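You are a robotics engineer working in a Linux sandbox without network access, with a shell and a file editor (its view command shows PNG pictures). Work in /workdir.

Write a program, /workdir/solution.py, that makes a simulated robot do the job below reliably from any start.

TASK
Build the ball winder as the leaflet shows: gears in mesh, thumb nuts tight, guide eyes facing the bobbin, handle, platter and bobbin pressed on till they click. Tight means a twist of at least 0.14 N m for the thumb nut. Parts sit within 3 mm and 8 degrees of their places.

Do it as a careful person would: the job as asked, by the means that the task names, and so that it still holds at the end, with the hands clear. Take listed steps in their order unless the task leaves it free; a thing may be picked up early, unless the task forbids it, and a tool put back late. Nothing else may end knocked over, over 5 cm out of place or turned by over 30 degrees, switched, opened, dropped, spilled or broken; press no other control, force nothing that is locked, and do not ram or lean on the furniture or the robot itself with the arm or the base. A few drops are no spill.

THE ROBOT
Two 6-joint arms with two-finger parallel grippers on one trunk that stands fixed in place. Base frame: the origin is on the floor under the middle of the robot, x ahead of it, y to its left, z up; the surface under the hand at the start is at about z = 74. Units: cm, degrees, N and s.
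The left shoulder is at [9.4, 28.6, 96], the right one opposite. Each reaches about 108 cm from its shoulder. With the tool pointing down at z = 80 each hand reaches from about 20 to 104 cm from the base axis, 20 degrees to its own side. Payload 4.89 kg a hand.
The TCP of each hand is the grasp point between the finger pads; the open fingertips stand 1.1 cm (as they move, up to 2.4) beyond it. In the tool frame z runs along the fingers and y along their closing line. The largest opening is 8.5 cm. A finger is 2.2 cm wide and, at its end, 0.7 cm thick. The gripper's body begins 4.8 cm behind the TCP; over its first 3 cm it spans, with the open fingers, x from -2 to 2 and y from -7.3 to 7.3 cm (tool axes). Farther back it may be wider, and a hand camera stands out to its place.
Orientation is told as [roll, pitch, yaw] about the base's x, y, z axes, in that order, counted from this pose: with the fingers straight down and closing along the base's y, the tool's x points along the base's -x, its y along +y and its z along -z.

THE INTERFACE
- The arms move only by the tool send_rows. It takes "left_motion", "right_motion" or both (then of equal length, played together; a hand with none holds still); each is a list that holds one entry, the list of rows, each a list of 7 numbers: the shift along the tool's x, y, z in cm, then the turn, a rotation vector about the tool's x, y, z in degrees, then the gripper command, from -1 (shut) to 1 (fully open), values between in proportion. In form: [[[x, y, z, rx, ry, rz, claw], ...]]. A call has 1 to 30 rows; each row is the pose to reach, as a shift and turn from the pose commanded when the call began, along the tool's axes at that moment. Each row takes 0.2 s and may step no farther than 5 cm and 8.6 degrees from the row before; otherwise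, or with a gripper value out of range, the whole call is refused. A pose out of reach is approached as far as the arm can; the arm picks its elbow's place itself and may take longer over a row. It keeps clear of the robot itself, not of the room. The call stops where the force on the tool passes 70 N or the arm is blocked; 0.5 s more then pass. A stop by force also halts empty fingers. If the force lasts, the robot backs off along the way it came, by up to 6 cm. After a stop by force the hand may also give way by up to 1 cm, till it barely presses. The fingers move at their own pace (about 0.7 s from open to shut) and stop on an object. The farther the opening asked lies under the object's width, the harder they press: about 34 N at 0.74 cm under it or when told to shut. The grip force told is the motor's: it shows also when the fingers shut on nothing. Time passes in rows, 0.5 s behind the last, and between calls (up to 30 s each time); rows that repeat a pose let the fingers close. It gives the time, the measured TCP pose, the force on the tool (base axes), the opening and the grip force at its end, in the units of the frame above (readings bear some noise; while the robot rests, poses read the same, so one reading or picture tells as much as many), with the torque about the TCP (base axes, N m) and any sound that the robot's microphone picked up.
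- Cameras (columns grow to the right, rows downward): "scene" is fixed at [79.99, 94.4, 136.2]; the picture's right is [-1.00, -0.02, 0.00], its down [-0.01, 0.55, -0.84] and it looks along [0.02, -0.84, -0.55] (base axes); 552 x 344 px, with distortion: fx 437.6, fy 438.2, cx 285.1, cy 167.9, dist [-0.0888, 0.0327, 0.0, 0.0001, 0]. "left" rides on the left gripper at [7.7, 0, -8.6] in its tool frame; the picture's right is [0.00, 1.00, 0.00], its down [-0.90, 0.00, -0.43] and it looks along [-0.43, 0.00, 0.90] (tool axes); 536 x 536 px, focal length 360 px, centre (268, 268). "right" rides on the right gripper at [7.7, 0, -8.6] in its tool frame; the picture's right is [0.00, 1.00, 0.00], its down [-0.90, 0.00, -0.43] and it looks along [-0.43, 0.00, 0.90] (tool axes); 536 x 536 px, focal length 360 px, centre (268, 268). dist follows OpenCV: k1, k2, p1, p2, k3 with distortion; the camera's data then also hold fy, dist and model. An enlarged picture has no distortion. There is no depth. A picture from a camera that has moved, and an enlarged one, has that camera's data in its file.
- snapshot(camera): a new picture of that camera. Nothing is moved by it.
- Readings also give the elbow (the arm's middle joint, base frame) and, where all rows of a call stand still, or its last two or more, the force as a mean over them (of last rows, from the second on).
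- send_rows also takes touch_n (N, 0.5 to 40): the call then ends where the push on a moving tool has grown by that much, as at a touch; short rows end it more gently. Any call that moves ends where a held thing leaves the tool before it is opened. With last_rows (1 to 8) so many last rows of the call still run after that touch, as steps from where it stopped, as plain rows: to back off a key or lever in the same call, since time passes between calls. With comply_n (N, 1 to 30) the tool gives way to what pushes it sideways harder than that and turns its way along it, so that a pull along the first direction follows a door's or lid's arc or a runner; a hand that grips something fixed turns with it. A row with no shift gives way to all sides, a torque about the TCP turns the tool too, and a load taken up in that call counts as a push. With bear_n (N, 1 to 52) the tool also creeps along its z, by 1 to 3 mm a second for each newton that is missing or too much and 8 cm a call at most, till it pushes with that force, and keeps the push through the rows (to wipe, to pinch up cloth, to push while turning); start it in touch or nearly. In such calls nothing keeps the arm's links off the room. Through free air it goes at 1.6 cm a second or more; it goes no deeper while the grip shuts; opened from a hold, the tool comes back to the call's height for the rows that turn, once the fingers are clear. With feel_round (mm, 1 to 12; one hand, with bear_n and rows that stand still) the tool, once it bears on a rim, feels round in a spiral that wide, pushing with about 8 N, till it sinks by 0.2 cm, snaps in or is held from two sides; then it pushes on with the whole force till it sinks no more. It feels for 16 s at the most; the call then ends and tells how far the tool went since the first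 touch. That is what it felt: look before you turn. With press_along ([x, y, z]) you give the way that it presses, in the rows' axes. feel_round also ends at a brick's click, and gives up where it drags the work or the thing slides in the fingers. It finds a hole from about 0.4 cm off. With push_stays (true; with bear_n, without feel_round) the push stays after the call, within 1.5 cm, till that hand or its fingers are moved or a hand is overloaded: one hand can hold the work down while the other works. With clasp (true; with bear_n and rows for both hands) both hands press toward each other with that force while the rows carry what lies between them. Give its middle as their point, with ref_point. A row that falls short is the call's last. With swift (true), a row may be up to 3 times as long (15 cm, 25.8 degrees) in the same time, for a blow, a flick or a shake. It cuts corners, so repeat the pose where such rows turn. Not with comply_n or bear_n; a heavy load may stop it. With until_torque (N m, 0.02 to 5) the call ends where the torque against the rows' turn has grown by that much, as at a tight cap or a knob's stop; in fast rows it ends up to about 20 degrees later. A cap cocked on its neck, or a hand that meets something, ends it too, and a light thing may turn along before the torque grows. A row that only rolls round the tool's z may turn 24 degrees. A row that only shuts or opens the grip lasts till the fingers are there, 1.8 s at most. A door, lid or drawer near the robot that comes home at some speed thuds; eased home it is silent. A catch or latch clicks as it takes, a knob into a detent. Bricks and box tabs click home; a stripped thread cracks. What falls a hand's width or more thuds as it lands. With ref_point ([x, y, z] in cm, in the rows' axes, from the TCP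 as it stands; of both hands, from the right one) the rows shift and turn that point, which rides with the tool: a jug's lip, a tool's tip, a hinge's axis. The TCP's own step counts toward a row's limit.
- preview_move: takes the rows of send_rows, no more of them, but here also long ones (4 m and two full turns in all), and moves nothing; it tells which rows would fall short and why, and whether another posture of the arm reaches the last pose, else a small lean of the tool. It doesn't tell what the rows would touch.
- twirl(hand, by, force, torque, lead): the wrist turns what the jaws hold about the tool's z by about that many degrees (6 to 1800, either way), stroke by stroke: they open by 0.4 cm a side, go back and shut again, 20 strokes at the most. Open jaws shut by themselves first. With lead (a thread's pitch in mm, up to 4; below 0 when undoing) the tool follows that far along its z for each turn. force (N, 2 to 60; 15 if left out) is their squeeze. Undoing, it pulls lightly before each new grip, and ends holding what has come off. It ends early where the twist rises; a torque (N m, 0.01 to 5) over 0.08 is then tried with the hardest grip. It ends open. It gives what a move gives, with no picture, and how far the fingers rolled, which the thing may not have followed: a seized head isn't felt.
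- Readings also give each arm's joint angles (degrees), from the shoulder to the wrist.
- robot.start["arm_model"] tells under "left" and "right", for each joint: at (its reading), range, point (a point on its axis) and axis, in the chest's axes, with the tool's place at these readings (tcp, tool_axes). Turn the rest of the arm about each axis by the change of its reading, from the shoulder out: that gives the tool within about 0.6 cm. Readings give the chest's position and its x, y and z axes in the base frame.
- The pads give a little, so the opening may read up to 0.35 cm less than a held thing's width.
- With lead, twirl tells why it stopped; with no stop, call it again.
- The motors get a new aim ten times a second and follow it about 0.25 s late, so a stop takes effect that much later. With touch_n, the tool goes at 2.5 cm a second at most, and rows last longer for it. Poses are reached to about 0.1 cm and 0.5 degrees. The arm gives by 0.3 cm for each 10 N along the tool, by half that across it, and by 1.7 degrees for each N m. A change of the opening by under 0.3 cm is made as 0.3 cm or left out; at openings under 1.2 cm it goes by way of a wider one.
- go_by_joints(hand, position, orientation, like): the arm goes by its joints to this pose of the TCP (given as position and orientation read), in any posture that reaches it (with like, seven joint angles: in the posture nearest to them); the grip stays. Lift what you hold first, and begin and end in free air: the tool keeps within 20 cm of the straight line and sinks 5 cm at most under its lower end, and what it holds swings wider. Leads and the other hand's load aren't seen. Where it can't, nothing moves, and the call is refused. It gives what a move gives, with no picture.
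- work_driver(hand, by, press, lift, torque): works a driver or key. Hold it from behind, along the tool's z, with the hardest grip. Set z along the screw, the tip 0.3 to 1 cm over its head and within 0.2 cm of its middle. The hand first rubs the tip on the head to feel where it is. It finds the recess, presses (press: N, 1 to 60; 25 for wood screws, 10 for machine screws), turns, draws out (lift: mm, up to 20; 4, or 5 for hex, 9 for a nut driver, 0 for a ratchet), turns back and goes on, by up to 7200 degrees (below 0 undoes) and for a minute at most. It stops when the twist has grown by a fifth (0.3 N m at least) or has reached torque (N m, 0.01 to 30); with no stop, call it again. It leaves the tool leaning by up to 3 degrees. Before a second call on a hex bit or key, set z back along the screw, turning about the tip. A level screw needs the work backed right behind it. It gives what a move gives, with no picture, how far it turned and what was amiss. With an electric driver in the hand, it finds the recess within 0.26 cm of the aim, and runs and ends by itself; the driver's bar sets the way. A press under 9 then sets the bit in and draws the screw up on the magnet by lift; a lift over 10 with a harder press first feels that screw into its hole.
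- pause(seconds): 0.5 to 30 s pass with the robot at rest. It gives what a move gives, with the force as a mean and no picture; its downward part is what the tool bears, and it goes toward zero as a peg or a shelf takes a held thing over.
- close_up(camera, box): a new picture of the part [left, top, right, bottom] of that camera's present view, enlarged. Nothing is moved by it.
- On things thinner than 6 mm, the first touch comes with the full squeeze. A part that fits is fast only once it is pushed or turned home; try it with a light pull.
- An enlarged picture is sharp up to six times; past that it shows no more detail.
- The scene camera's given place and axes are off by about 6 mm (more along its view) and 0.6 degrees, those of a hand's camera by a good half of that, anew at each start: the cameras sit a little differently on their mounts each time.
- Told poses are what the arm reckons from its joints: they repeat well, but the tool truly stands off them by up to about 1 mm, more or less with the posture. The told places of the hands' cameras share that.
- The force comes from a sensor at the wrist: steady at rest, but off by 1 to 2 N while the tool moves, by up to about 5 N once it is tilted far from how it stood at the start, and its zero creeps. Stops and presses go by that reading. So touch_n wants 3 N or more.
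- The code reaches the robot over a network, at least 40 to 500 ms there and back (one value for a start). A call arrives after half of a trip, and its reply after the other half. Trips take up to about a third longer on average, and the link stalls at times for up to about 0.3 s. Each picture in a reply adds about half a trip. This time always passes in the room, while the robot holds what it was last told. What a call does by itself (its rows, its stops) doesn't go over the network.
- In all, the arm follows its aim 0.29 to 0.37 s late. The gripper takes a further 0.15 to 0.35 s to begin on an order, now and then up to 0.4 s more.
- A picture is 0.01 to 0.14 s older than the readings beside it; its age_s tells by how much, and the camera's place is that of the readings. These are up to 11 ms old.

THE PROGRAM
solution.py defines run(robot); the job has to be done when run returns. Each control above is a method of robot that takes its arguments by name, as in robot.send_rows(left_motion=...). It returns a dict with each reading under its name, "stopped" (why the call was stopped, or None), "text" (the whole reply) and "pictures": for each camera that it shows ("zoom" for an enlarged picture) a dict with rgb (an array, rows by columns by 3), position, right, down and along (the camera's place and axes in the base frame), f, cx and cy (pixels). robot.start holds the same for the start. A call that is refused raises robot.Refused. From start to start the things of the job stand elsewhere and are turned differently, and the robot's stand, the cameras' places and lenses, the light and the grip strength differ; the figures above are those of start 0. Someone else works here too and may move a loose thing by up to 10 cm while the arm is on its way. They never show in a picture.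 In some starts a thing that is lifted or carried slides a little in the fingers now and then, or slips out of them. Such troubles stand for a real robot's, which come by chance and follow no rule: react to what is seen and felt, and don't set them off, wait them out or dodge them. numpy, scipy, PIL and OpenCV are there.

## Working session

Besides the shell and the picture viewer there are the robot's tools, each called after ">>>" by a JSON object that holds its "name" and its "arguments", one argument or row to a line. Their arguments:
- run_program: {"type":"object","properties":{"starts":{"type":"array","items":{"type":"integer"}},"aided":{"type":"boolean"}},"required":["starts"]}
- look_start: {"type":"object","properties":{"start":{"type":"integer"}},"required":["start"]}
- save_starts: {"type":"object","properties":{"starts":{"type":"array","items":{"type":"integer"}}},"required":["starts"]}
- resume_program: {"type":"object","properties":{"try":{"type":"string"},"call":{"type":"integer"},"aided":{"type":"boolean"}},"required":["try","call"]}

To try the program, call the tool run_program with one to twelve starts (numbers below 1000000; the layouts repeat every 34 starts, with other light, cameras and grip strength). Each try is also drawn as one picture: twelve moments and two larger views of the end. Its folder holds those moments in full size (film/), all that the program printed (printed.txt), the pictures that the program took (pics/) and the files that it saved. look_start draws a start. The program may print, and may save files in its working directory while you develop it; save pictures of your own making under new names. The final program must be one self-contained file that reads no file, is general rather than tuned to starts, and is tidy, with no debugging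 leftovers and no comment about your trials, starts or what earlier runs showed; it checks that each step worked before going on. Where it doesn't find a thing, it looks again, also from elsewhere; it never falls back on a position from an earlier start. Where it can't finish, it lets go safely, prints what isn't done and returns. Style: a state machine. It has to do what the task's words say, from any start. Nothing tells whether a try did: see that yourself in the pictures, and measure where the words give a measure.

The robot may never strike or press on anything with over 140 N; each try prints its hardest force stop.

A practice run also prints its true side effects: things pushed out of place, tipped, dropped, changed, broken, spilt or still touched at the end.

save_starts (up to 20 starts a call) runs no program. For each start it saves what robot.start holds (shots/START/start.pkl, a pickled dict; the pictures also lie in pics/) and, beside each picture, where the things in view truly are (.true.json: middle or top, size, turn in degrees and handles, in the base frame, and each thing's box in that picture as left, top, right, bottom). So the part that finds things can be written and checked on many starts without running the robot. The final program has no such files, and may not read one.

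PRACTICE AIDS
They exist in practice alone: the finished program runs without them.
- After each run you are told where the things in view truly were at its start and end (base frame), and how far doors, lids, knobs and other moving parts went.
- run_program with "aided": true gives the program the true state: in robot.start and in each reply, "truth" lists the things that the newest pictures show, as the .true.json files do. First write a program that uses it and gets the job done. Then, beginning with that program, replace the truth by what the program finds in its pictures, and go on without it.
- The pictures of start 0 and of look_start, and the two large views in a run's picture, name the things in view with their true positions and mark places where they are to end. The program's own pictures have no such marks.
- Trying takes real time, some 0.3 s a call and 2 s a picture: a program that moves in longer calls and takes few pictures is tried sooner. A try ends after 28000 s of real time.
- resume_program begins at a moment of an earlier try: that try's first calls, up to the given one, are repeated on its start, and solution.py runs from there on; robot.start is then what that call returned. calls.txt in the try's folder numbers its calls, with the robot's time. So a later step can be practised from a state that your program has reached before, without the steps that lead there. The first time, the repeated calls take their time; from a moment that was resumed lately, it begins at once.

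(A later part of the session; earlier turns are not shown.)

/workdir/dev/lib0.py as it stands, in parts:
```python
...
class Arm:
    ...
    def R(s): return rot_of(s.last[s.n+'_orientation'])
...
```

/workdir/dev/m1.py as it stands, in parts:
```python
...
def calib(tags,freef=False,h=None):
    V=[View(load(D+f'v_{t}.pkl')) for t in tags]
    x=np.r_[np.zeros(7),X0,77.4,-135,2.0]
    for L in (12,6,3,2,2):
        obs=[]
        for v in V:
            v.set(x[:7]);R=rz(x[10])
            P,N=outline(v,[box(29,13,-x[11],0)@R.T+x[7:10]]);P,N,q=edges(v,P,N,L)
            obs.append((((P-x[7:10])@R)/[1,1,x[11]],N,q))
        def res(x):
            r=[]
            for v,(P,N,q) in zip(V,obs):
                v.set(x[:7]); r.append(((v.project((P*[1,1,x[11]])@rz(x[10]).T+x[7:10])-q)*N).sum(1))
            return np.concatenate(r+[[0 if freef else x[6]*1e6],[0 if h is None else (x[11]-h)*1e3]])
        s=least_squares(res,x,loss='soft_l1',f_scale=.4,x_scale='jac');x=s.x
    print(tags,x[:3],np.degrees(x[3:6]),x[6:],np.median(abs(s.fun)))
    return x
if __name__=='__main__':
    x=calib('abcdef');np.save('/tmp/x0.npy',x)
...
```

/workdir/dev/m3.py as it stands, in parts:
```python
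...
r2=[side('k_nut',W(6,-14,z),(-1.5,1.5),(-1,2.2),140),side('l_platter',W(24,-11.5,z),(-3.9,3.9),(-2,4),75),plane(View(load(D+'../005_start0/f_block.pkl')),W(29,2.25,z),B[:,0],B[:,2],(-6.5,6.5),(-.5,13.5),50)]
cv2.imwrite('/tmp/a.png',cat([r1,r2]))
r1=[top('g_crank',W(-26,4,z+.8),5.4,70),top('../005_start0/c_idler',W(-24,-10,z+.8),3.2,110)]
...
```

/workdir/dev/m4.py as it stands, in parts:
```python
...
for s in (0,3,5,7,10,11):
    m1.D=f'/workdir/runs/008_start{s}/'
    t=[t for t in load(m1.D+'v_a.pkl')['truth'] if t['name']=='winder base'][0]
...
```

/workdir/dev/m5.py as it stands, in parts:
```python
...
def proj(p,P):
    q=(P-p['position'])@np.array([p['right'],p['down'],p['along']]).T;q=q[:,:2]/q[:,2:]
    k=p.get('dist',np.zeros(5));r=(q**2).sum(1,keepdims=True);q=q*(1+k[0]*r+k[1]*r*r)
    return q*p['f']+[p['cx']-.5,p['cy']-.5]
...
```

```bash
mkdir -p /workdir/src && cd /workdir/src && cat > a_model.py <<'EOF'
"""Builds the ball winder in the leaflet's order, with one arm and its hand camera.

The camera is first calibrated on the winder's base. Parts are found by colour and measured by
fitting their outlines: where they lie, in the fingers, and once more on their seats.
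Units are cm, degrees, N and N m. A part's origin is the middle of its foot, its z points up.
"""
import enum
import itertools
from dataclasses import dataclass, field

import cv2
import numpy as np
from scipy import ndimage
from scipy.optimize import least_squares
from scipy.spatial.transform import Rotation

# --------------------------------------------------------------------------------------------
# Geometry
# --------------------------------------------------------------------------------------------

UP = np.array([0.0, 0.0, 1.0])


def turn(x=0.0, y=0.0, z=0.0):
    """The matrix of a rotation vector given in degrees."""
    return cv2.Rodrigues(np.radians([float(x), float(y), float(z)]))[0]


def wrap(angle, period=360.0):
    return (angle + period / 2) % period - period / 2


def norm(vector):
    return np.linalg.norm(vector, axis=-1)


def bearing(vector):
    return np.degrees(np.arctan2(vector[1], vector[0]))


def ramp(value, zero, one):
    return np.clip((value - zero) / (one - zero), 0.0, 1.0)


class Pose:
    """A rigid placement; calling it takes points from its own frame to the outer one."""

    def __init__(self, position=(0.0, 0.0, 0.0), rotation=None):
        self.p = np.array(position, float)
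        self.R = np.eye(3) if rotation is None else rotation

    def __call__(self, points):
        return np.asarray(points, float) @ self.R.T + self.p

    def __matmul__(self, other):
        return Pose(self(other.p), self.R @ other.R)

    def inverse(self):
        return Pose(-self.p @ self.R, self.R.T)

    def shifted(self, by):
        return Pose(self.p + by, self.R)

    def spun(self, angle):
        return Pose(self.p, self.R @ turn(z=angle))

    @property
    def axis(self):
        return self.R[:, 2]

    @property
    def heading(self):
        return bearing(self.R[:, 0])

    @property
    def lean(self):
        return np.degrees(np.arccos(np.clip(self.R[2, 2], -1.0, 1.0)))


def circle(radius, z, count=32):
    angles = np.arange(count) * 2 * np.pi / count
    return np.c_[radius * np.cos(angles), radius * np.sin(angles), np.full(count, z)]


def square(side, z):
    return circle(side / np.sqrt(2), z, 4) @ turn(z=45).T


def box(xs, ys, zs):
    return np.array(list(itertools.product(xs, ys, zs)), float)


def slab(length, width, low, high):
    return box((-length / 2, length / 2), (-width / 2, width / 2), (low, high))


def lathe(*profile):
    """A convex turned piece from its (radius, height) pairs."""
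    return np.vstack([circle(radius, z) for radius, z in profile])


def toothed_disc(teeth):
    pitch = 0.15 * teeth
    tooth = np.vstack([box((pitch - 0.4, pitch), (-0.17, 0.17), (0.25, 0.75)),
                       box((pitch + 0.24,), (-0.07, 0.07), (0.25, 0.75)),
                       box((pitch - 0.4, pitch + 0.08), (-0.03, 0.03), (0.0, 1.0))])
    disc = lathe((pitch - 0.36, 0.0), (pitch - 0.36, 1.0))
    return [disc] + [tooth @ turn(z=360 * i / teeth).T for i in range(teeth)]


# --------------------------------------------------------------------------------------------
# The kit
# --------------------------------------------------------------------------------------------

@dataclass(eq=False)
class Kind:
    """The shape of a sort of part, and how it is handled."""
    name: str
    colour: str
    pieces: list                                # convex pieces that show in its colour
    rims: list = field(default_factory=list)    # edges on its ends: (loop, +1 top / -1 foot)
    tenon: list = field(default_factory=list)   # pieces hidden while it stands in a socket
    metal: list = field(default_factory=list)   # bright fittings, not part of the outline
    width: float = 0.0      # between the pads
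    neck: tuple = (0, 0)    # the heights between which the pads may lie
    entry: float = 0.0      # how far above its seat it meets its axle, pin or socket
    settles: float = 0.0    # the lean from which it drops back on its foot
    teeth: int = 0
    clicks: bool = False

    def __post_init__(self):
        self.solid = self.pieces + self.tenon + self.metal
        points = np.vstack(self.pieces)
        self.radius = norm(points[:, :2]).max()
        self.height = points[:, 2].max()
        self.middle = UP * (points[:, 2].min() + self.height) / 2
        self.size = max(2 * self.radius, self.height)


BORE = 0.435
CRANK_PIN = np.array([-3.4, 0.0, 1.0])
EYE_RADIUS, EYE_RISE = 0.72, 0.95
TENON = 1.6


def yarn_guide(name, top, neck):
    return Kind(name, "brown", [slab(1.5, 1.5, TENON, top)], rims=[(square(1.44, top), 1)],
                tenon=[slab(1.0, 1.0, 0.0, TENON)], metal=[slab(1.0, 1.7, top, top + 1.8)],
                width=1.5, neck=(neck, top), entry=TENON)


COLLAR = Kind("thrust collar", "gold", [lathe((1.04, 0), (1.09, 0.05), (1.09, 0.75), (1.04, 0.8))],
              rims=[(circle(BORE, 0.8), 1), (circle(BORE, 0), -1)],
              width=2.15, neck=(0.15, 0.8), entry=4.0, settles=45)
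PINION = Kind("spindle pinion", "red",
              toothed_disc(12) + [lathe((1.0, 1.0), (1.0, 4.2)),
                                  lathe((0.6, 4.2), (0.6, 4.95), (0.48, 5.2))],
              rims=[(circle(0.48, 5.2), 1)],
              width=2.0, neck=(1.7, 4.2), entry=3.2, settles=25, teeth=12)
IDLER = Kind("idler gear", "gold", toothed_disc(18) + [lathe((1.3, 1.0), (1.3, 2.2))],
             rims=[(circle(BORE, 2.2), 1), (circle(BORE, 0), -1)],
             width=2.6, neck=(1.15, 2.2), entry=3.2, settles=55, teeth=18)
CRANK = Kind("crank gear", "blue", toothed_disc(32) + [lathe((1.3, 1.0), (1.3, 2.2))],
             rims=[(circle(BORE, 2.2), 1), (circle(BORE, 0), -1)],
             metal=[lathe((0.3, 0), (0.3, 1.4)) + CRANK_PIN],
             width=2.6, neck=(1.12, 2.2), entry=3.2, settles=55, teeth=32)
NUT = Kind("thumb nut", "pale",
           [lathe((0.9, 0), (0.9, 0.35)), lathe((1.26, 0.38), (1.26, 1.3), (1.19, 1.4))],
           rims=[(circle(BORE, 1.4), 1), (circle(1.19, 1.4), 1),
                 (circle(BORE, 0), -1), (circle(0.9, 0), -1)],
           width=2.6, neck=(0.35, 1.3), entry=0.9, settles=40)
PLATTER = Kind("bobbin platter", "pale",
               [lathe((3.6, 0), (3.6, 0.3)), lathe((1.3, 0.3), (1.3, 2.55), (1.12, 2.9))],
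               rims=[(circle(1.12, 2.9), 1)],
               width=2.6, neck=(0.7, 2.55), entry=1.0, settles=55, clicks=True)
HANDLE = Kind("crank handle", "brown",
              [lathe((0.7, 0), (0.7, 1.6)),
               lathe((0.7, 1.6), (0.9, 2.6), (0.9, 4.7), (0.7, 5.25), (0.1, 5.4))],
              width=1.8, neck=(2.7, 4.7), entry=1.4, settles=2, clicks=True)
BOBBIN = Kind("winder bobbin", "green", [lathe((1.97, 0), (1.6, 7.4), (1.42, 7.95), (0.1, 8.2))],
              width=3.5, neck=(4.3, 7.4), entry=2.6, settles=8, clicks=True)
TALL_GUIDE = yarn_guide("tall yarn guide", 10.4, 6.6)
SHORT_GUIDE = yarn_guide("short yarn guide", 6.4, 3.7)

BASE_TOP = 2.8
AXLES = {"crank": -7.82, "idler": -0.26, "spindle": 4.30}
SOCKETS = {"tall": (12.2, 3.4), "short": (12.2, -3.4)}
BASE = Kind("winder base", "wood", [slab(29, 13, 0.8, BASE_TOP)],
            metal=[lathe((0.4, 0), (0.4, 4.0)) + (x, 0, BASE_TOP) for x in AXLES.values()])
BLOCK = Kind("guide block", "wood", [slab(12, 4.8, 0, 2.0)])
MAT = Kind("project board", "grey", [slab(96, 36, -0.6, 0)])
MAT_LEVEL = 74.6    # a first guess, measured anew in the calibration


@dataclass(eq=False)
class Step:
    """A part and its seat in the frame of the base (the handle's seat rides on the crank)."""
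    kind: Kind
    where: str
    seat: Pose


STEPS = [
    *(Step(COLLAR, f"the {name} axle", Pose((x, 0, BASE_TOP))) for name, x in AXLES.items()),
    Step(PINION, "the spindle axle", Pose((AXLES["spindle"], 0, 3.6))),
    Step(IDLER, "the idler axle", Pose((AXLES["idler"], 0, 3.6))),
    Step(CRANK, "the crank axle", Pose((AXLES["crank"], 0, 3.6))),
    Step(NUT, "the crank axle", Pose((AXLES["crank"], 0, 5.87))),
    Step(NUT, "the idler axle", Pose((AXLES["idler"], 0, 5.87))),
    Step(PLATTER, "the pinion", Pose((AXLES["spindle"], 0, 7.8))),
    Step(HANDLE, "the crank pin", Pose(CRANK_PIN)),
    Step(BOBBIN, "the platter", Pose((AXLES["spindle"], 0, 8.1))),
    Step(TALL_GUIDE, "its socket", Pose((*SOCKETS["tall"], BASE_TOP - TENON))),
    Step(SHORT_GUIDE, "its socket", Pose((*SOCKETS["short"], BASE_TOP - TENON))),
]
MESHES_WITH = {IDLER: PINION, CRANK: IDLER}


@dataclass(eq=False)
class Thing:
    """A part as it was seen."""
    kind: Kind
    pose: Pose
    sunk: bool = False      # its tenon is in a socket
    edges: float = 0.0      # the share of its outline that lay on edges of the pictures
    fill: float = 0.0       # how much more of its colour lay inside the outline than round it

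    @property
    def shown(self):
        return self.kind.pieces + ([] if self.sunk else self.kind.tenon)

    @property
    def middle(self):
        return self.pose(self.kind.middle)

    @property
    def score(self):
        return self.edges + 0.5 * self.fill

    @property
    def sure(self):
        return self.edges > 0.62 and self.fill > 0.25

    def at(self, pose):
        return Thing(self.kind, pose, self.sunk)

EOF
cat > b_vision.py <<'EOF'

# --------------------------------------------------------------------------------------------
# Seeing
# --------------------------------------------------------------------------------------------

HUES = {"wood": (20, 48), "gold": (27, 68), "blue": (190, 240), "red": (-25, 12),
        "green": (105, 170), "brown": (10, 27.5)}
UNKNOWN = 0.35      # the colour evidence of a place that is out of sight

# How freely a fit may shift a thing along x, y, z (cm) and turn it about them (degrees).
ON_SUPPORT = np.array([1.0, 1.0, 1e-3, 1e-2, 1e-2, 10.0])
ON_AXLE = np.array([0.05, 0.05, 0.5, 0.5, 0.5, 10.0])
IN_FINGERS = np.array([0.1, 0.1, 0.25, 0.5, 2.0, 10.0])
ANYHOW = np.array([1.0, 1.0, 1.0, 15.0, 15.0, 15.0])


def paint(canvas, points, value=1):
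    """Fills the convex hull of some pixel positions."""
    hull = cv2.convexHull(np.round(np.clip(points, -3e4, 3e4) * 16).astype(np.int32))
    cv2.fillConvexPoly(canvas, hull, float(value), shift=4)


def sample(image, pixels, outside=0.0):
    """An image's values at a list or a table of pixel positions."""
    table = np.asarray(pixels, np.float32)
    values = cv2.remap(image, table if table.ndim == 3 else table[None], None, cv2.INTER_LINEAR,
                       borderMode=cv2.BORDER_CONSTANT, borderValue=outside)
    return values if table.ndim == 3 else values[0]


def grown(mask, pixels):
    size = 2 * int(np.ceil(pixels)) + 1
    return cv2.dilate(mask, cv2.getStructuringElement(cv2.MORPH_ELLIPSE, (size, size)))


class View:
    """A picture, its camera, and the evidence for each part colour in it."""

    def __init__(self, picture, tint, correction=None):
        self.rgb = picture["rgb"].astype(np.float32)
        self.shape = self.rgb.shape[:2]
        u, _, vt = np.linalg.svd(np.array([picture[k] for k in ("right", "down", "along")]).T)
        self.told = Pose(picture["position"], u @ vt)
        self.camera = self.told @ (correction or Pose())
        self.focal = np.array([picture["f"], picture.get("fy") or picture["f"]])
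        self.centre = np.array([picture["cx"], picture["cy"]]) - 0.5
        self.distortion = picture.get("dist")
        self.blocked = np.zeros(self.shape, np.float32)
        self.tool = None
        self.balance(tint)

    def balance(self, tint):
        """Makes the mat's colour neutral."""
        smooth = cv2.GaussianBlur(self.rgb, (0, 0), 0.8) / np.float32(tint)
        hue, self.saturation, self.value = cv2.split(cv2.cvtColor(smooth, cv2.COLOR_RGB2HSV))
        self.hue = (hue + 60) % 360 - 60
        self.cache = {}

    def project(self, points):
        local = (np.asarray(points) - self.camera.p) @ self.camera.R
        flat = local[..., :2] / np.maximum(local[..., 2:], 0.5)
        if self.distortion is not None:
            r2 = np.minimum((flat ** 2).sum(-1, keepdims=True), 2.0)
            flat = flat * (1 + self.distortion[0] * r2 + self.distortion[1] * r2 ** 2)
        return self.centre + self.focal * flat

    def ray(self, pixel):
        direction = self.camera.R @ np.append((pixel - self.centre) / self.focal, 1.0)
        return direction / norm(direction)

    def at_height(self, pixel, z):
        ray = self.ray(pixel)
        return self.camera.p + ray * (z - self.camera.p[2]) / min(ray[2], -0.02)

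    def scale(self, point):
        """Pixels per cm at a point."""
        return self.focal[0] / max((point - self.camera.p) @ self.camera.axis, 3.0)

    def sees(self, points):
        return sample(self.blocked, self.project(points), 1.0) < 0.01

    def silhouette(self, pieces, pose):
        mask = np.zeros(self.shape, np.float32)
        for piece in pieces:
            paint(mask, self.project(pose(piece)))
        return mask

    def evidence(self, kind):
        """For each pixel, from 0 to 1, how much it looks like that kind of part."""
        key = kind if kind.colour == "pale" else kind.colour
        if key not in self.cache:
            self.cache[key] = np.where(self.blocked > 0, UNKNOWN,
                                       self.likeness(kind)).astype(np.float32)
        return self.cache[key]

    def likeness(self, kind):
        hue, saturation, value = self.hue, self.saturation, self.value
        if kind.colour == "pale":
            brighter = ramp(value / self.surround(value, kind, 35), 1.05, 1.25)
            on_colour = ramp(self.surround(saturation, kind, 65), 0.25, 0.35)
            return ramp(saturation, 0.32, 0.2) * np.maximum(brighter, on_colour)
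        if kind.colour == "grey":
            return ramp(saturation, 0.085, 0.055) * ramp(value, 240, 220)
        low, high = HUES[kind.colour]
        like = ramp(hue, low - 2, low + 2) * ramp(hue, high + 2, high - 2)
        like *= ramp(saturation, 0.2, 0.33) * ramp(value, 12, 30)
        if kind.colour == "gold":
            like *= ramp(saturation + 0.03 * (hue - 32), 0.62, 0.78)
        return like

    def surround(self, channel, kind, percentile):
        """A channel's level in a neighbourhood well wider than the part."""
        ahead = self.at_height(self.centre - (0, 0.15 * self.focal[1]), MAT_LEVEL + 3)
        cell = np.clip(2.6 * kind.size * self.scale(ahead) / 15, 2, 40)
        small = cv2.resize(channel, None, fx=1 / cell, fy=1 / cell, interpolation=cv2.INTER_AREA)
        hidden = cv2.resize(self.blocked, small.shape[::-1], interpolation=cv2.INTER_AREA) > 0.2
        nearest = ndimage.distance_transform_edt(hidden, return_indices=True)[1]
        level = ndimage.percentile_filter(small[tuple(nearest)], percentile, 15)
        return cv2.resize(level, self.shape[::-1]) + 1e-3


def along_loop(view, loop, spacing):
    """Evenly spaced points on a closed line, with its normals in the picture."""
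    pixels = view.project(loop)
    sides = np.roll(pixels, -1, 0) - pixels
    lengths = norm(sides) + 1e-9
    ends = np.cumsum(lengths)
    marks = np.arange(spacing / 2, ends[-1], spacing)
    side = np.searchsorted(ends, marks)
    rest = ((ends[side] - marks) / lengths[side])[:, None]
    points = loop[side] * rest + np.roll(loop, -1, 0)[side] * (1 - rest)
    return points, np.c_[sides[side, 1], -sides[side, 0]] / lengths[side, None]


def outline(view, thing):
    """A thing's visible edge points, their outward normals, and which lie on its silhouette."""
    spacing = max(2.0, min(thing.kind.size, 8.0) * view.scale(thing.middle) / 70)
    runs = []
    for piece in map(thing.pose, thing.shown):
        hull = cv2.convexHull(view.project(piece).astype(np.float32), returnPoints=False)
        runs.append(along_loop(view, piece[hull[:, 0]], spacing))
    count = sum(len(points) for points, _ in runs)
    for loop, side in thing.kind.rims:
        sight = view.camera.p - thing.pose(loop[0])
        if side * thing.pose.axis @ sight > 0.25 * norm(sight):
            runs.append(along_loop(view, thing.pose(loop), 0.7 * spacing))
    points, normals = (np.vstack(column) for column in zip(*runs))
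    outer = np.arange(len(points)) < count
    if not len(points):
        return points, normals, outer
    pixels = view.project(points)
    keep = ~outer | (sample(view.silhouette(thing.shown, thing.pose), pixels + 2 * normals) < 0.3)
    for side in (-2.5, 2.5):
        keep &= sample(view.blocked, pixels + side * normals, 1.0) < 0.01
    return points[keep], normals[keep], outer[keep]


def match_edges(view, thing, reach):
    """For each outline point, the offset in pixels of the likeliest edge (nan where none is)."""
    points, normals, outer = outline(view, thing)
    if not len(points):
        return points, normals, np.zeros(0)
    steps = np.arange(-np.ceil(reach) - 3, np.ceil(reach) + 3.1, 0.5)
    pixels = view.project(points)[:, None] + steps[:, None] * normals[:, None]
    aside = (normals[:, ::-1] * (1, -1))[:, None]
    profile = sum(sample(view.rgb, pixels + k * aside) for k in (-1, 0, 1)) / 3
    slope = ndimage.gaussian_filter1d(profile, 1.5, axis=1, order=1)
    grey = slope.mean(2)
    strength = np.sqrt(grey ** 2 + 9 * ((slope - grey[..., None]) ** 2).mean(2))
    strength *= ndimage.maximum_filter1d(sample(view.blocked, pixels, 1.0), 7, axis=1) < 0.01
    before, after = np.roll(strength, 1, 1), np.roll(strength, -1, 1)
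    merit = np.sqrt(strength) * (strength >= np.maximum(before, after)) * (strength > 0.9)
    merit *= np.exp(-0.5 * (steps / reach) ** 2) * (abs(steps) <= reach)
    if thing.kind.colour != "pale":
        colour = sample(view.evidence(thing.kind), pixels)
        fall = np.roll(colour, 5, 1) - np.roll(colour, -5, 1)
        merit[outer] *= 0.4 + np.clip(fall[outer], -0.3, 1.0)
    best = np.arange(len(points)), merit.argmax(1)
    bend = np.minimum(before[best] - 2 * strength[best] + after[best], -1e-6)
    offsets = steps[best[1]] + 0.5 * np.clip((before[best] - after[best]) / (2 * bend), -1, 1)
    return points, normals, np.where(merit[best] > 0, offsets, np.nan)


def judged(views, thing):
    """Scores how well a thing's outline and colour agree with the pictures."""
    hits, fills = [], []
    for view in views:
        scale = view.scale(thing.middle)
        offsets = match_edges(view, thing, max(2.5, 0.08 * scale))[2]
        inside = view.silhouette(thing.shown, thing.pose)
        around = (grown(inside, max(3, 0.3 * scale)) > inside) & (view.blocked == 0)
        inside = (inside > 0) & (view.blocked == 0)
        if len(offsets) >= 16 and inside.any() and around.any():
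            colour = view.evidence(thing.kind)
            hits.append(abs(offsets) < max(0.9, 0.045 * scale))
            fills.append(colour[inside].mean() - colour[around].mean())
    if hits:
        thing.edges, thing.fill = np.concatenate(hits).mean(), np.mean(fills)
    return thing


def nudged(pose, pivot, frame, change):
    """A pose shifted along and turned about the axes of a frame."""
    rotation = turn(*(frame @ change[3:]))
    return Pose(pivot + frame @ change[:3] + rotation @ (pose.p - pivot), rotation @ pose.R)


def with_teeth_aligned(views, thing):
    """Spins a gear, by less than half a tooth, to where the pictures show its teeth."""
    teeth = thing.kind.teeth
    ring = thing.pose(circle(0.15 * teeth + 0.12, 0.5, 16 * teeth))
    total = 0j
    for view in views:
        colour = sample(view.evidence(thing.kind), view.project(ring)).reshape(teeth, 16)
        whole = view.sees(ring).reshape(teeth, 16).all(1)
        total += (colour[whole] * np.exp(2j * np.pi * np.arange(16) / 16)).sum()
    return thing.at(thing.pose.spun(np.degrees(np.angle(total)) / teeth))


def fit(views, thing, freedom, frame=np.eye(3), reach=0.3):
    """Draws a thing's outline onto the edges of the pictures, and scores the result."""
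    if thing.kind.teeth:
        thing = with_teeth_aligned(views, thing)
    first, pivot, change = thing.pose, thing.middle, np.zeros(6)
    for search in np.geomspace(reach, 0.07, 5):
        rows, gaps = [], []
        for view in views:
            scale = view.scale(pivot)
            points, normals, offsets = match_edges(view, thing, max(2.0, search * scale))
            found = ~np.isnan(offsets)
            points, normals = points[found], normals[found]
            motions = [*frame.T, *(np.radians(np.cross(axis, points - pivot)) for axis in frame.T)]
            pixels = view.project(points)
            rows.append(np.array([((view.project(points + 0.01 * motion) - pixels) * normals).sum(1)
                                  for motion in motions]).T * 100 / scale)
            gaps.append(offsets[found] / scale)
        rows, gaps = np.vstack(rows), np.concatenate(gaps)
        if len(gaps) < 10:
            break
        step = np.zeros(6)
        for _ in range(4):
            weights = 4e4 / len(gaps) / (1 + ((gaps - rows @ step) / (0.4 * search)) ** 2)
            step = np.linalg.solve(rows.T * weights @ rows + np.diag(freedom ** -2.0),
                                   rows.T * weights @ gaps - change / freedom ** 2)
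        change += step
        thing = thing.at(nudged(first, pivot, frame, change))
    return judged(views, thing)


class Window:
    """The colour evidence round a place, in which silhouettes are slid to their best match."""

    def __init__(self, view, evidence, kind, place, reach):
        self.view = view
        self.step = max(1.0, view.scale(place) * min(0.2, kind.size / 24))
        half = (0.75 * kind.size + reach + 0.6) * view.scale(place) / self.step
        self.corner = view.project(place) - int(half) * self.step
        cells = np.arange(2 * int(half) + 1) * self.step
        self.patch = sample(cv2.GaussianBlur(evidence, (0, 0), 0.4 * self.step),
                            np.dstack(np.meshgrid(cells, cells)) + self.corner, UNKNOWN)

    def match(self, thing):
        """The best contrast that the thing's silhouette finds, and the pixel of its middle."""
        pieces = [self.view.project(thing.pose(piece)) / self.step for piece in thing.shown]
        low = np.vstack(pieces).min(0) - 3
        size = np.ceil(np.vstack(pieces).max(0) + 4 - low).astype(int)
        inside = np.zeros(np.minimum(size[::-1], self.patch.shape), np.float32)
        for piece in pieces:
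            paint(inside, piece - low)
        around = grown(inside, 2) - inside
        stencil = inside / max(inside.sum(), 1) - around / max(around.sum(), 1)
        _, contrast, _, at = cv2.minMaxLoc(cv2.matchTemplate(self.patch, stencil, cv2.TM_CCORR))
        return contrast, self.view.project(thing.middle) + self.corner + (at - low) * self.step


def with_eye_aligned(views, thing):
    """Spins a yarn guide by a quarter turn if need be, so that its eye looks along its x."""
    ring = circle(EYE_RADIUS, 0) @ turn(y=90).T + UP * (thing.kind.height + EYE_RISE)

    def glint(pose):
        total = 0.0
        for view in views:
            width = max(1.0, 0.1 * view.scale(thing.middle))
            contrast = grown(view.value, width) + grown(-view.value, width)
            total += np.sqrt(sample(contrast * (1 - view.blocked), view.project(pose(ring)))).mean()
        return total

    thing.pose = max(thing.pose, thing.pose.spun(90), key=glint)
    return thing


def with_pin_aligned(views, thing):
    """Spins the crank gear by whole teeth to where the pictures show its pin."""
    tip = CRANK_PIN + np.vstack([circle(0.12, z, 6) for z in (1.1, 1.25, 1.4)])
    face = [circle(4.4, 1.0)]
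    bare = [(1 - view.evidence(CRANK)) * view.silhouette(face, thing.pose) * (1 - view.blocked)
            for view in views]
    poses = [thing.pose.spun(360 * i / CRANK.teeth) for i in range(CRANK.teeth)]
    marks = [sum(sample(image, view.project(pose(tip))).mean() for view, image in zip(views, bare))
             for pose in poses]
    if max(marks) > 0.25:
        thing.pose = poses[int(np.argmax(marks))]
    return thing


def with_details(views, thing):
    if thing.kind.tenon:
        return with_eye_aligned(views, thing)
    return with_pin_aligned(views, thing) if thing.kind is CRANK else thing


def track(view, thing, reach, spins=(0,)):
    """Finds a thing again near its place, at the same height and lean."""
    window = Window(view, view.evidence(thing.kind), thing.kind, thing.middle, reach)
    fits = []
    for spin in spins:
        guess = thing.at(thing.pose.spun(spin))
        for _ in range(2):
            place = view.at_height(window.match(guess)[1], guess.middle[2])
            guess = guess.at(guess.pose.shifted(place - guess.middle))
        fits.append(fit([view], guess, ON_SUPPORT))
    return max(fits, key=lambda found: found.score)


def unexplained(view, kind, known):
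    """A kind's colour evidence without the known things that have the same colour."""
    evidence = view.evidence(kind).copy()
    for thing in known:
        alike = thing.kind.colour == kind.colour
        pieces = thing.kind.solid if alike else thing.kind.metal if kind.colour == "pale" else []
        if pieces:
            evidence[grown(view.silhouette(pieces, thing.pose), 2) > 0] = 0.0
    return evidence


def patches(view, kind, evidence, z):
    """The places, at height z, of patches of a kind's colour that are about its size."""
    mask = cv2.morphologyEx((evidence > 0.5).astype(np.uint8), cv2.MORPH_OPEN, np.ones((3, 3)))
    _, _, stats, centres = cv2.connectedComponentsWithStats(mask)
    least = 0.3 * kind.radius * min(2 * kind.radius, kind.height)
    for area, centre in zip(stats[1:, cv2.CC_STAT_AREA], centres[1:]):
        place = view.at_height(centre, z)
        if view.ray(centre)[2] < -0.3 and least < area / view.scale(place) ** 2 < 3 * kind.size ** 2:
            yield place


def attitudes(kind):
    """Rotations that cover every way in which a part may have come to rest."""
    for lean in range(0, 91 if kind is COLLAR else 181, 15):
        count = max(1, round(24 * np.sin(np.radians(lean))))
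        for heading in np.arange(count) * 360 / count:
            for spin in (0, 22, 45, 67) if kind.tenon and lean < 20 else (0,):
                yield turn(z=heading) @ turn(y=lean) @ turn(z=spin)


def crossing(views, pixels):
    """The point nearest to the rays through one pixel of each view, and their mean miss."""
    across = [np.eye(3) - np.outer(view.ray(pixel), view.ray(pixel))
              for view, pixel in zip(views, pixels)]
    pulls = [matrix @ view.camera.p for matrix, view in zip(across, views)]
    point = np.linalg.lstsq(sum(across), sum(pulls), rcond=None)[0]
    return point, np.mean([norm(matrix @ point - pull) for matrix, pull in zip(across, pulls)])


def fit_anyhow(views, kind, place, known):
    """The pose of a part that may lie or lean in any way, from several views of its place."""
    windows = [Window(view, unexplained(view, kind, known), kind, place, 2.5) for view in views]
    guesses = []
    for rotation in attitudes(kind):
        guess = Thing(kind, Pose(place - rotation @ kind.middle, rotation))
        for _ in range(2):
            contrasts, pixels = zip(*(window.match(guess) for window in windows))
            middle, miss = crossing(views, pixels)
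            guess = guess.at(guess.pose.shifted(np.clip(middle - guess.middle, -5, 5)))
        guesses.append((np.mean(contrasts) - 0.3 * miss, guess))
    guesses.sort(key=lambda pair: -pair[0])
    varied = []
    for _, guess in guesses:
        if len(varied) < 4 or all(guess.pose.axis @ other.pose.axis < 0.9 for other in varied):
            varied.append(guess)
    fits = [fit(views, fit(views, guess, ANYHOW, reach=0.4), ANYHOW) for guess in varied[:12]]
    return with_details(views, max(fits, key=lambda found: found.score))


def find_slab(views, kind, level, apart_from=None):
    """Finds the base, the block or the mat in a plan of the table drawn from the pictures."""
    cell = 1.0 if kind is MAT else 0.5
    xs, ys = np.meshgrid(np.arange(10, 150, cell), np.arange(-80, 90, cell))
    ground = np.dstack([xs, ys, np.full(xs.shape, level + kind.height)])
    seen = [view.sees(ground) for view in views]
    votes = sum(sample(view.evidence(kind), view.project(ground)) * mask
                for view, mask in zip(views, seen))
    plan = np.where(sum(seen) > 0, votes / np.maximum(sum(seen), 1), UNKNOWN).astype(np.float32)
    if apart_from is not None:
        plan[covers(apart_from, ground, 1.5)] = 0.0
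    best, half = Thing(kind, Pose()), int(kind.radius / cell) + 5
    for heading in range(0, 180, 2):
        inside = np.zeros((2 * half + 1,) * 2, np.float32)
        paint(inside, (kind.pieces[0] @ turn(z=heading).T)[:, :2] / cell + half)
        around = grown(inside, 3) - inside
        response = cv2.filter2D(plan, -1, inside / inside.sum() - around / around.sum())
        _, contrast, _, (column, row) = cv2.minMaxLoc(response)
        if contrast > best.fill:
            pose = Pose((xs[row, column], ys[row, column], level), turn(z=heading))
            best = Thing(kind, pose, fill=contrast)
    return best if best.fill > 0.3 else None


def covers(thing, points, margin=0.0):
    """Whether points lie over a slab."""
    extent = thing.kind.pieces[0].max(0)[:2] + margin
    return (abs(thing.pose.inverse()(points)[..., :2]) < extent).all(-1)


def with_sockets_aligned(views, base):
    """Turns the base end for end if its dark sockets show at the other end."""
    holes = np.vstack([circle(0.25, BASE_TOP, 8) + (x, y, 0) for x, y in SOCKETS.values()])

    def light(pose):
        values = [sample(view.value, view.project(pose(holes)))[view.sees(pose(holes))]
                  for view in views]
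        return np.concatenate(values + [[255.0]]).mean()

    base.pose = min(base.pose, base.pose.spun(180), key=light)
    return base


def calibrate(views, base):
    """The camera's true seat on the hand and the base's pose that explain all views together.

    Returns the camera's correction, the base and the typical misfit in pixels.
    """
    def unpack(x):
        return Pose(x[:3], turn(*x[3:6])), base.at(base.pose.shifted(x[6:9]).spun(x[9]))

    def misfit(x):
        correction, placed = unpack(x)
        gaps = [x[:6] * 2.0]
        for view, (points, normals, targets) in zip(views, matches):
            view.camera = view.told @ correction
            gaps.append(((view.project(placed.pose(points)) - targets) * normals).sum(1))
        return np.concatenate(gaps)

    loose = np.array([1.0, 1.0, 1.0, 1.0, 1.0, 3.0])
    sights = [fit([view], fit([view], base, loose, reach=2.0), loose) for view in views]
    x = np.zeros(10)
    for _ in range(3):
        matches = []
        for view, sight in zip(views, sights):
            points, normals, offsets = match_edges(view, sight, 2.5)
            found = ~np.isnan(offsets)
            targets = view.project(points) + offsets[:, None] * normals
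            matches.append((sight.pose.inverse()(points[found]), normals[found], targets[found]))
        x = least_squares(misfit, x, loss="soft_l1", f_scale=0.4).x
        sights = [unpack(x)[1]] * len(views)
    return (*unpack(x), np.median(abs(misfit(x))))

EOF
cat > c_arm.py <<'EOF'

# --------------------------------------------------------------------------------------------
# The arm
# --------------------------------------------------------------------------------------------

FINGERS_DOWN = np.diag([-1.0, 1.0, -1.0])
WIDE_OPEN, SHUT = 8.5, 0.0
PAD_HALF_WIDTH, PAD_LENGTH = 1.1, 3.75


class Trouble(Exception):
    """A step did not go as it should."""


class Dropped(Trouble):
    """The part is no longer between the fingers."""


def fingertip(opening):
    """How far the fingertips stand beyond the TCP."""
    return np.sqrt(5.75 ** 2 - (opening / 2 - 0.55) ** 2) - 3.3


def finger_boxes(opening):
    """The fingers, their links and the palm in the tool frame, as (x, y, z) ranges."""
    tip, inner = fingertip(opening), opening / 2
    half = [((-1.1, 1.1), (inner, inner + 0.75), (tip - PAD_LENGTH, tip)),
            ((-0.8, 0.8), (inner, inner + 1.5), (tip - PAD_LENGTH, tip - 0.5)),
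            ((-1.4, 1.4), (inner, inner + 2.2), (tip - 5.5, tip - 3.6)),
            ((-2.0, 2.0), (inner - 0.1, inner + 3.4), (-7.8, tip - 4.6)),
            ((-2.0, 2.0), (0.0, 6.3 + opening / 8.5), (-7.8, -4.8))]
    return half + [(x, (-y[1], -y[0]), z) for x, y, z in half]


def hand_points(opening):
    """A cloud of points that fills the gripper and its camera, in the tool frame."""
    bulk = [((-3.8, 3.8), (-4.5, 4.5), (-14.0, -7.8)), ((3.8, 10.2), (-2.3, 2.3), (-12.0, -7.6))]
    return np.vstack([box(*(np.linspace(low, high, 2 + int((high - low) / spacing))
                            for low, high in ranges))
                      for group, spacing in ((finger_boxes(opening), 0.9), (bulk, 1.6))
                      for ranges in group])


@dataclass(eq=False)
class Aim:
    """A pose of the tool with a level closing line: a yaw, then a tilt about that line."""
    p: np.ndarray
    yaw: float
    tilt: float = 0.0

    @property
    def pose(self):
        return Pose(self.p, turn(z=self.yaw) @ FINGERS_DOWN @ turn(y=self.tilt))

    @classmethod
    def bringing(cls, tool_point, place, yaw, tilt):
        """The aim that brings a point of the tool frame to a place."""
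        return cls(place - cls(np.zeros(3), yaw, tilt).pose(tool_point), yaw, tilt)

    def shifted(self, by):
        return Aim(self.p + by, self.yaw, self.tilt)

    def at_height(self, z):
        return self.shifted(UP * (z - self.p[2]))

    def way_to(self, goal, stride, swing=7.5):
        """Evenly spaced aims from here to a goal."""
        shift, yaw, tilt = goal.p - self.p, goal.yaw - self.yaw, goal.tilt - self.tilt
        count = int(max(1, np.ceil(norm(shift) / stride), np.ceil(np.hypot(yaw, tilt) / swing)))
        return [Aim(self.p + k * shift, self.yaw + k * yaw, self.tilt + k * tilt)
                for k in np.arange(1, count + 1) / count]


class Arm:
    """One arm with its gripper and its camera."""

    def __init__(self, robot, side):
        self.robot, self.side, self.reply = robot, side, robot.start
        model = robot.start["arm_model"][side]
        chest = Pose(robot.start["chest position"], np.array(robot.start["chest axes"], float).T)
        joints, across = chest(model["point"]), chest.R @ model["axis"][1]
        in_plane = joints - np.outer(joints @ across, across)
        self.root = joints[0]
        self.offset = (joints[6] - joints[0]) @ across
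        self.upper_arm = norm(in_plane[3] - in_plane[1])
        self.forearm = norm(in_plane[4] - in_plane[3])
        self.wrist = norm(joints[6] - joints[5])
        self.hand = norm(chest(model["tcp"]) - joints[6])
        self.opening = WIDE_OPEN
        self.holding = False
        self.heard = []
        self.mounts = []
        self.correction = Pose()
        self.aim = Aim(np.zeros(3), 0.0)
        self.take(robot.start)

    def reading(self, name):
        return self.reply[f"{self.side}_{name}"]

    @property
    def measured(self):
        angles = Rotation.from_euler("xyz", self.reading("orientation"), degrees=True)
        return Pose(self.reading("position"), angles.as_matrix() @ FINGERS_DOWN)

    def unwound(self, aim):
        """The same aim with its yaw counted within the wrist's range."""
        ahead = self.plane(aim.pose)
        return Aim(aim.p, ahead + wrap(aim.yaw - ahead), aim.tilt)

    def plane(self, pose):
        """The bearing of the upright plane in which the arm bends."""
        spoke = pose.p - self.hand * pose.axis - self.root
        return bearing(spoke) - np.degrees(np.arcsin(self.offset / max(norm(spoke[:2]), 15.0)))

    def posture(self, aim):
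        """The reach to spare at an aim (below zero: out of reach), and the arm's joints there."""
        pose = aim.pose
        plane = self.plane(pose)
        ahead, across, _ = turn(z=plane).T
        link = np.cross(pose.axis, across)
        square_on = norm(link)
        link = link / max(square_on, 1e-6)
        outer = pose.p - self.hand * pose.axis
        middle = outer - self.wrist * link
        inner = middle - self.offset * across
        span = norm(inner - self.root)
        cosine = (self.upper_arm ** 2 + span ** 2 - self.forearm ** 2) / (2 * self.upper_arm * span)
        rise = np.arcsin((inner - self.root)[2] / span) + np.arccos(np.clip(cosine, -1, 1))
        elbow = self.root + self.upper_arm * (np.cos(rise) * ahead + np.sin(rise) * UP)
        roll = np.degrees(np.arccos(np.clip(-link @ pose.R[:, 0], -1, 1)))
        cramped = roll > 172 or abs(aim.yaw - plane) > 178 or span < 25 or square_on < 0.45
        joints = [outer, middle, inner, (3 * inner + elbow) / 4, (inner + elbow) / 2]
        return -1.0 if cramped else self.upper_arm + self.forearm - span, np.array(joints)

    def take(self, reply, reached=None):
        """Notes a reply, and the pose from which the next rows will count."""
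        self.reply = reply
        self.heard += [line for line in reply["text"].splitlines() if line.startswith("heard")]
        pose = self.measured
        if reached is not None and not reply["stopped"] and norm(pose.p - reached.p) < 0.4:
            error = Rotation.from_matrix(reached.pose.R.T @ pose.R).as_rotvec(degrees=True)
            self.commanded = Pose(0.7 * reached.p + 0.3 * pose.p,
                                  reached.pose.R @ turn(*(0.3 * error)))
            self.aim = reached
        else:
            yaw = bearing(pose.R[:, 1]) - 90
            tilt = np.degrees(np.arctan2(pose.R[2, 0], -pose.R[2, 2]))
            self.commanded, self.aim = pose, self.unwound(Aim(pose.p, yaw, tilt))

    def send(self, aims, **options):
        """Runs through a list of aims. Returns why it stopped short, or None."""
        for first in range(0, len(aims), 30):
            batch, rows = aims[first:first + 30], []
            for aim in batch:
                step = self.commanded.inverse() @ aim.pose
                swing = Rotation.from_matrix(step.R).as_rotvec(degrees=True)
                rows.append([float(v) for v in (*step.p, *swing, self.opening / 4.25 - 1)])
            reply = self.robot.send_rows(**{f"{self.side}_motion": [rows]}, **options)
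            self.take(reply, None if "bear_n" in options else batch[-1])
            if self.holding and (self.reading("gripper_width") < 0.6
                                 or "left the" in (reply["stopped"] or "")):
                self.holding = False
                raise Dropped("it slipped out of the fingers")
            if reply["stopped"]:
                return reply["stopped"]
        return None

    def move(self, goal, stride=3.5):
        """Goes straight to a goal through free air."""
        stopped = self.send(self.aim.way_to(goal, stride) + [goal])
        if stopped or norm(self.measured.p - goal.p) > 0.8:
            raise Trouble(f"the arm fell short of its goal ({stopped})")

    def feel_to(self, goal, force, stride=0.25):
        """Goes slowly toward a goal. Returns whether it touched something on the way."""
        return self.send(self.aim.way_to(goal, stride), touch_n=force) is not None

    def bear_down(self, force, aims, **options):
        """Pushes straight down with a force while it runs through some aims."""
        down = [float(v) for v in -UP @ self.commanded.R]
        self.send(aims, bear_n=force, press_along=down, **options)

    def grip(self, opening):
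        self.opening, self.holding = min(opening, WIDE_OPEN), False
        row = [0.0] * 6 + [self.opening / 4.25 - 1]
        self.take(self.robot.send_rows(**{f"{self.side}_motion": [[row, row]]}), self.aim)
        return self.reading("gripper_width")

    def twirl(self, **options):
        self.holding = False
        self.take(self.robot.twirl(hand=self.side, **options))
        self.opening = self.reading("gripper_width")
        return self.reply

    def look(self, tint, part_of_picture=None):
        """A new picture from the hand's camera, with the fingers marked as blocking it."""
        if part_of_picture:
            picture = self.robot.close_up(camera=self.side, box=part_of_picture)["pictures"]["zoom"]
        else:
            picture = self.robot.snapshot(camera=self.side)["pictures"][self.side]
        return self.view_of(picture, tint)

    def view_of(self, picture, tint):
        view = View(picture, tint, self.correction)
        self.mounts.append(self.measured.inverse() @ view.told)
        view.tool = view.told @ self.mount.inverse()
        fingers = [box(*ranges) for ranges in finger_boxes(self.reading("gripper_width"))]
        view.blocked = grown(view.silhouette(fingers, view.tool), 2)
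        return view

    @property
    def mount(self):
        """The camera's told pose in the tool frame, averaged over the readings so far."""
        rotation = Rotation.from_matrix([mount.R for mount in self.mounts]).mean()
        return Pose(np.mean([mount.p for mount in self.mounts], axis=0), rotation.as_matrix())

EOF
cd ../dev; cat > t1.py <<'EOF'
import pickle,time,sys
exec(''.join(open(f'/workdir/src/{f}.py').read() for f in('a_model','b_vision','c_arm')))
np.set_printoptions(precision=2,suppress=True,linewidth=170)
def load(f): return pickle.load(open(f,'rb'))
MOUNT=Pose([7.68,0,-8.66],np.array([[0,1,0],[-.9028,0,-.43],[-.43,0,.9028]]).T)
def mk(f,tint,corr=None):
    p=load(f);v=View(p,tint,corr);v.tool=v.told@MOUNT.inverse();v.pic=p
    v.blocked=grown(v.silhouette([box(*r) for r in finger_boxes(p['w'])],v.tool),2);return v
def draw(v,things,crop=None,size=400):
    im=np.clip(v.rgb[:,:,::-1]*(1-.35*v.blocked[...,None]*np.array([1,1,0])),0,255).astype(np.uint8).copy()
    c,h=(np.array(v.shape[::-1])/2,v.shape[0]/2) if crop is None else (v.project(things[0].middle),crop*v.scale(things[0].middle))
    k=size/(2*h);im=cv2.warpAffine(im,np.array([[k,0,-k*(c[0]-h)],[0,k,-k*(c[1]-h)]]),(size,size),flags=cv2.INTER_CUBIC)
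    for t in things:
        sc=v.scale(t.middle);P,N,o=match_edges(v,t,max(2.5,.08*sc))
        for u,oo in zip((v.project(P)-(c-h))*k,o): cv2.circle(im,tuple(np.round(u*16).astype(int)),14,(0,255,0) if abs(oo)<max(.9,.045*sc) else (255,0,255),-1,cv2.LINE_AA,4)
    return im
def grid(ims,n):
    ims=ims+[ims[0]*0]*(-len(ims)%n);return np.vstack([np.hstack(ims[i:i+n]) for i in range(0,len(ims),n)])
K=dict(collar=COLLAR,idler=IDLER,pinion=PINION,nut=NUT,platter=PLATTER,bobbin=BOBBIN,tall=TALL_GUIDE)
if __name__=='__main__':
  ims=[]
  for s in (0,3,5,7,10,11):
    D=f'/workdir/runs/008_start{s}/';tint=np.array([.98,.98,1.03]);t0=time.time()
    V=[mk(D+f'v_{t}.pkl',tint) for t in 'acde']
    b=find_slab(V[:1],BASE,MAT_LEVEL);corr,b,m=calibrate(V,b);b=with_sockets_aligned(V,judged(V,b))
    pts=b.pose(box(np.arange(-19,19.1),np.arange(-11,11.1),[0]));pts=pts[~covers(b,pts,2.5)]
    c=np.median(np.vstack([sample(v.rgb,v.project(pts))[v.sees(pts)] for v in V]),0);tint=c/c.mean()
    print(s,corr.p,b.pose.p,round(b.pose.heading,2),round(m,2),round(b.edges,2),tint,round(time.time()-t0,1))
    for tag,k in K.items():
        v=mk(D+f'p_{tag}.pkl',tint,corr);t0=time.time();out=[]
        z=b.pose.p[2]+(.4 if k.tenon else 0)
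        for pl in patches(v,k,v.evidence(k),z+k.middle[2]):
            t=with_details([v],track(v,Thing(k,Pose(pl-k.middle),bool(k.tenon)),1.5,(0,22,45,67) if k.tenon else (0,)));out.append(t)
        out.sort(key=lambda t:norm(t.pose.p[:2]-v.tool.p[:2]))
        t=out[0];tr=min((x for x in v.pic['truth'] if x['name']==k.name),key=lambda x:norm(np.array(x['centre'])-t.pose.p))
        line=f'  {tag:8} {t.pose.p[:2]-tr["centre"][:2]} h{wrap(t.pose.heading+135,360/(k.teeth or 2)):5.1f} e{t.edges:.2f} f{t.fill:.2f} others {[(round(o.edges*100),round(o.fill*100)) for o in out[1:] if o.edges>.4]} |'
        if s==5: ims.append(draw(v,out,k.size*.8,230))
        for j in '01':
            v=mk(D+f'h_{tag}{j}.pkl',tint,corr)
            if j=='0': g=v.tool.inverse()@t.pose;g.p[1]=0
            h=fit([v],Thing(k,v.tool@g),IN_FINGERS,v.tool.R);g2=v.tool.inverse()@h.pose
            line+=f' {g2.p-g.p} p{np.degrees(g2.axis[0]-g.axis[0]):.1f} e{h.edges:.2f} f{h.fill:.2f} |'
            if s==5: ims.append(draw(v,[h],None,230))
        print(line,round(time.time()-t0,1))
  cv2.imwrite('/tmp/a.png',grid(ims[0::3]+ims[1::3]+ims[2::3],7))
EOF
python3 t1.py
```

```text
0 [ 0.17  0.18 -0.02] [84.25 11.97 74.64] -134.93 0.1 0.97 [1.03 0.96 1.01] 0.6
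  collar   [0.06 0.09] h-45.7 e0.88 f0.79 others [(94, 82), (95, 87)] | [ 0.05  0.01 -0.12] p-0.3 e1.00 f0.91 | [ 0.04  0.01 -0.12] p-0.0 e0.99 f0.91 | 0.1
  idler    [0.07 0.07] h  0.1 e0.96 f0.91 others [] | [ 0.09  0.01 -0.15] p0.0 e0.95 f0.87 | [ 0.09  0.01 -0.13] p0.0 e0.96 f0.90 | 0.1
  pinion   [0.07 0.12] h -0.0 e0.86 f0.85 others [] | [ 0.06 -0.   -0.12] p-0.4 e0.97 f0.94 | [ 0.05 -0.   -0.11] p-0.4 e0.98 f0.95 | 0.1
  nut      [0.03 0.06] h-46.9 e0.83 f0.72 others [(78, 81)] | [-0.02  0.01 -0.02] p0.4 e0.97 f0.64 | [-0.02  0.02 -0.02] p0.4 e0.97 f0.52 | 0.1
  platter  [0.06 0.02] h-41.4 e0.59 f0.87 others [] | [-0.02  0.02 -0.15] p0.8 e0.94 f0.92 | [-0.01  0.01 -0.15] p0.7 e0.98 f0.90 | 0.1
  bobbin   [0.03 0.  ] h-42.2 e1.00 f0.97 others [] | [-0.01  0.02 -0.1 ] p0.1 e1.00 f0.96 | [-0.01  0.02 -0.08] p-0.1 e1.00 f0.96 | 0.1
  tall     [0.   0.06] h  0.1 e0.95 f0.77 others [] | [-0.31  0.04 -0.04] p1.9 e0.92 f0.73 | [-0.11  0.03 -0.04] p0.8 e0.96 f0.86 | 0.1
3 [-0.34  0.12  0.33] [82.66 10.39 74.56] -134.86 0.14 0.99 [0.94 0.98 1.08] 0.5
  collar   [0.07 0.02] h-44.1 e0.89 f0.80 others [(94, 82), (93, 85)] | [ 0.06 -0.09 -0.1 ] p-0.1 e0.98 f0.90 | [ 0.06 -0.08 -0.1 ] p0.1 e1.00 f0.90 | 0.1
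  idler    [ 0.12 -0.02] h  0.0 e0.91 f0.90 others [] | [ 0.09 -0.08 -0.14] p-0.1 e0.94 f0.94 | [ 0.09 -0.08 -0.13] p-0.1 e0.98 f0.96 | 0.1
  pinion   [ 0.11 -0.  ] h  0.1 e0.87 f0.84 others [] | [ 0.07 -0.07 -0.08] p-0.4 e0.97 f0.94 | [ 0.06 -0.07  0.11] p0.7 e0.97 f0.95 | 0.1
  nut      [ 0.08 -0.02] h-45.9 e0.83 f0.71 others [(76, 82)] | [-0.04 -0.09 -0.11] p0.1 e0.96 f0.58 | [-0.04 -0.08 -0.12] p0.2 e0.97 f0.33 | 0.1
  platter  [0.09 0.02] h-46.0 e0.62 f0.85 others [(40, 11), (42, 40)] | [ 0.04 -0.08 -0.14] p0.9 e0.97 f0.91 | [ 0.05 -0.08 -0.15] p0.8 e0.98 f0.89 | 0.1
  bobbin   [0.04 0.04] h-47.6 e1.00 f0.96 others [] | [ 0.03 -0.07 -0.09] p-0.0 e1.00 f0.97 | [ 0.08 -0.09  0.18] p-1.5 e0.87 f0.94 | 0.1
  tall     [-0.02  0.03] h -0.5 e0.95 f0.72 others [(49, 36)] | [-0.12 -0.09 -0.03] p0.7 e0.92 f0.76 | [-0.12 -0.08 -0.02] p0.7 e0.98 f0.84 | 0.1
5 [ 0.4  -0.43  0.56] [80.85  7.91 74.6 ] -135.76 0.1 1.0 [0.99 1.01 1.  ] 0.5
  collar   [-0.    0.11] h-44.6 e0.86 f0.78 others [(88, 80), (80, 80)] | [ 0.05  0.04 -0.05] p-0.3 e0.99 f0.92 | [ 0.05  0.05 -0.06] p0.6 e0.99 f0.66 | 0.1
  idler    [0.01 0.08] h -0.7 e0.87 f0.91 others [] | [ 0.08  0.05 -0.08] p-0.0 e0.94 f0.95 | [ 0.07  0.05 -0.07] p0.1 e0.97 f0.97 | 0.1
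  pinion   [0.03 0.1 ] h -0.8 e0.85 f0.84 others [] | [ 0.06  0.06 -0.08] p-0.3 e0.98 f0.94 | [ 0.04  0.06 -0.06] p-0.4 e0.97 f0.95 | 0.1
  nut      [0.04 0.09] h-44.3 e0.76 f0.68 others [(80, 80), (52, 49)] | [-0.02  0.04 -0.02] p0.1 e0.97 f0.36 | [-0.03  0.04 -0.02] p0.4 e0.96 f0.35 | 0.2
  platter  [0.05 0.08] h-45.3 e0.69 f0.83 others [(49, 8)] | [-0.09  0.06  0.01] p1.2 e0.73 f0.83 | [ 0.04  0.04 -0.1 ] p0.7 e0.98 f0.84 | 0.1
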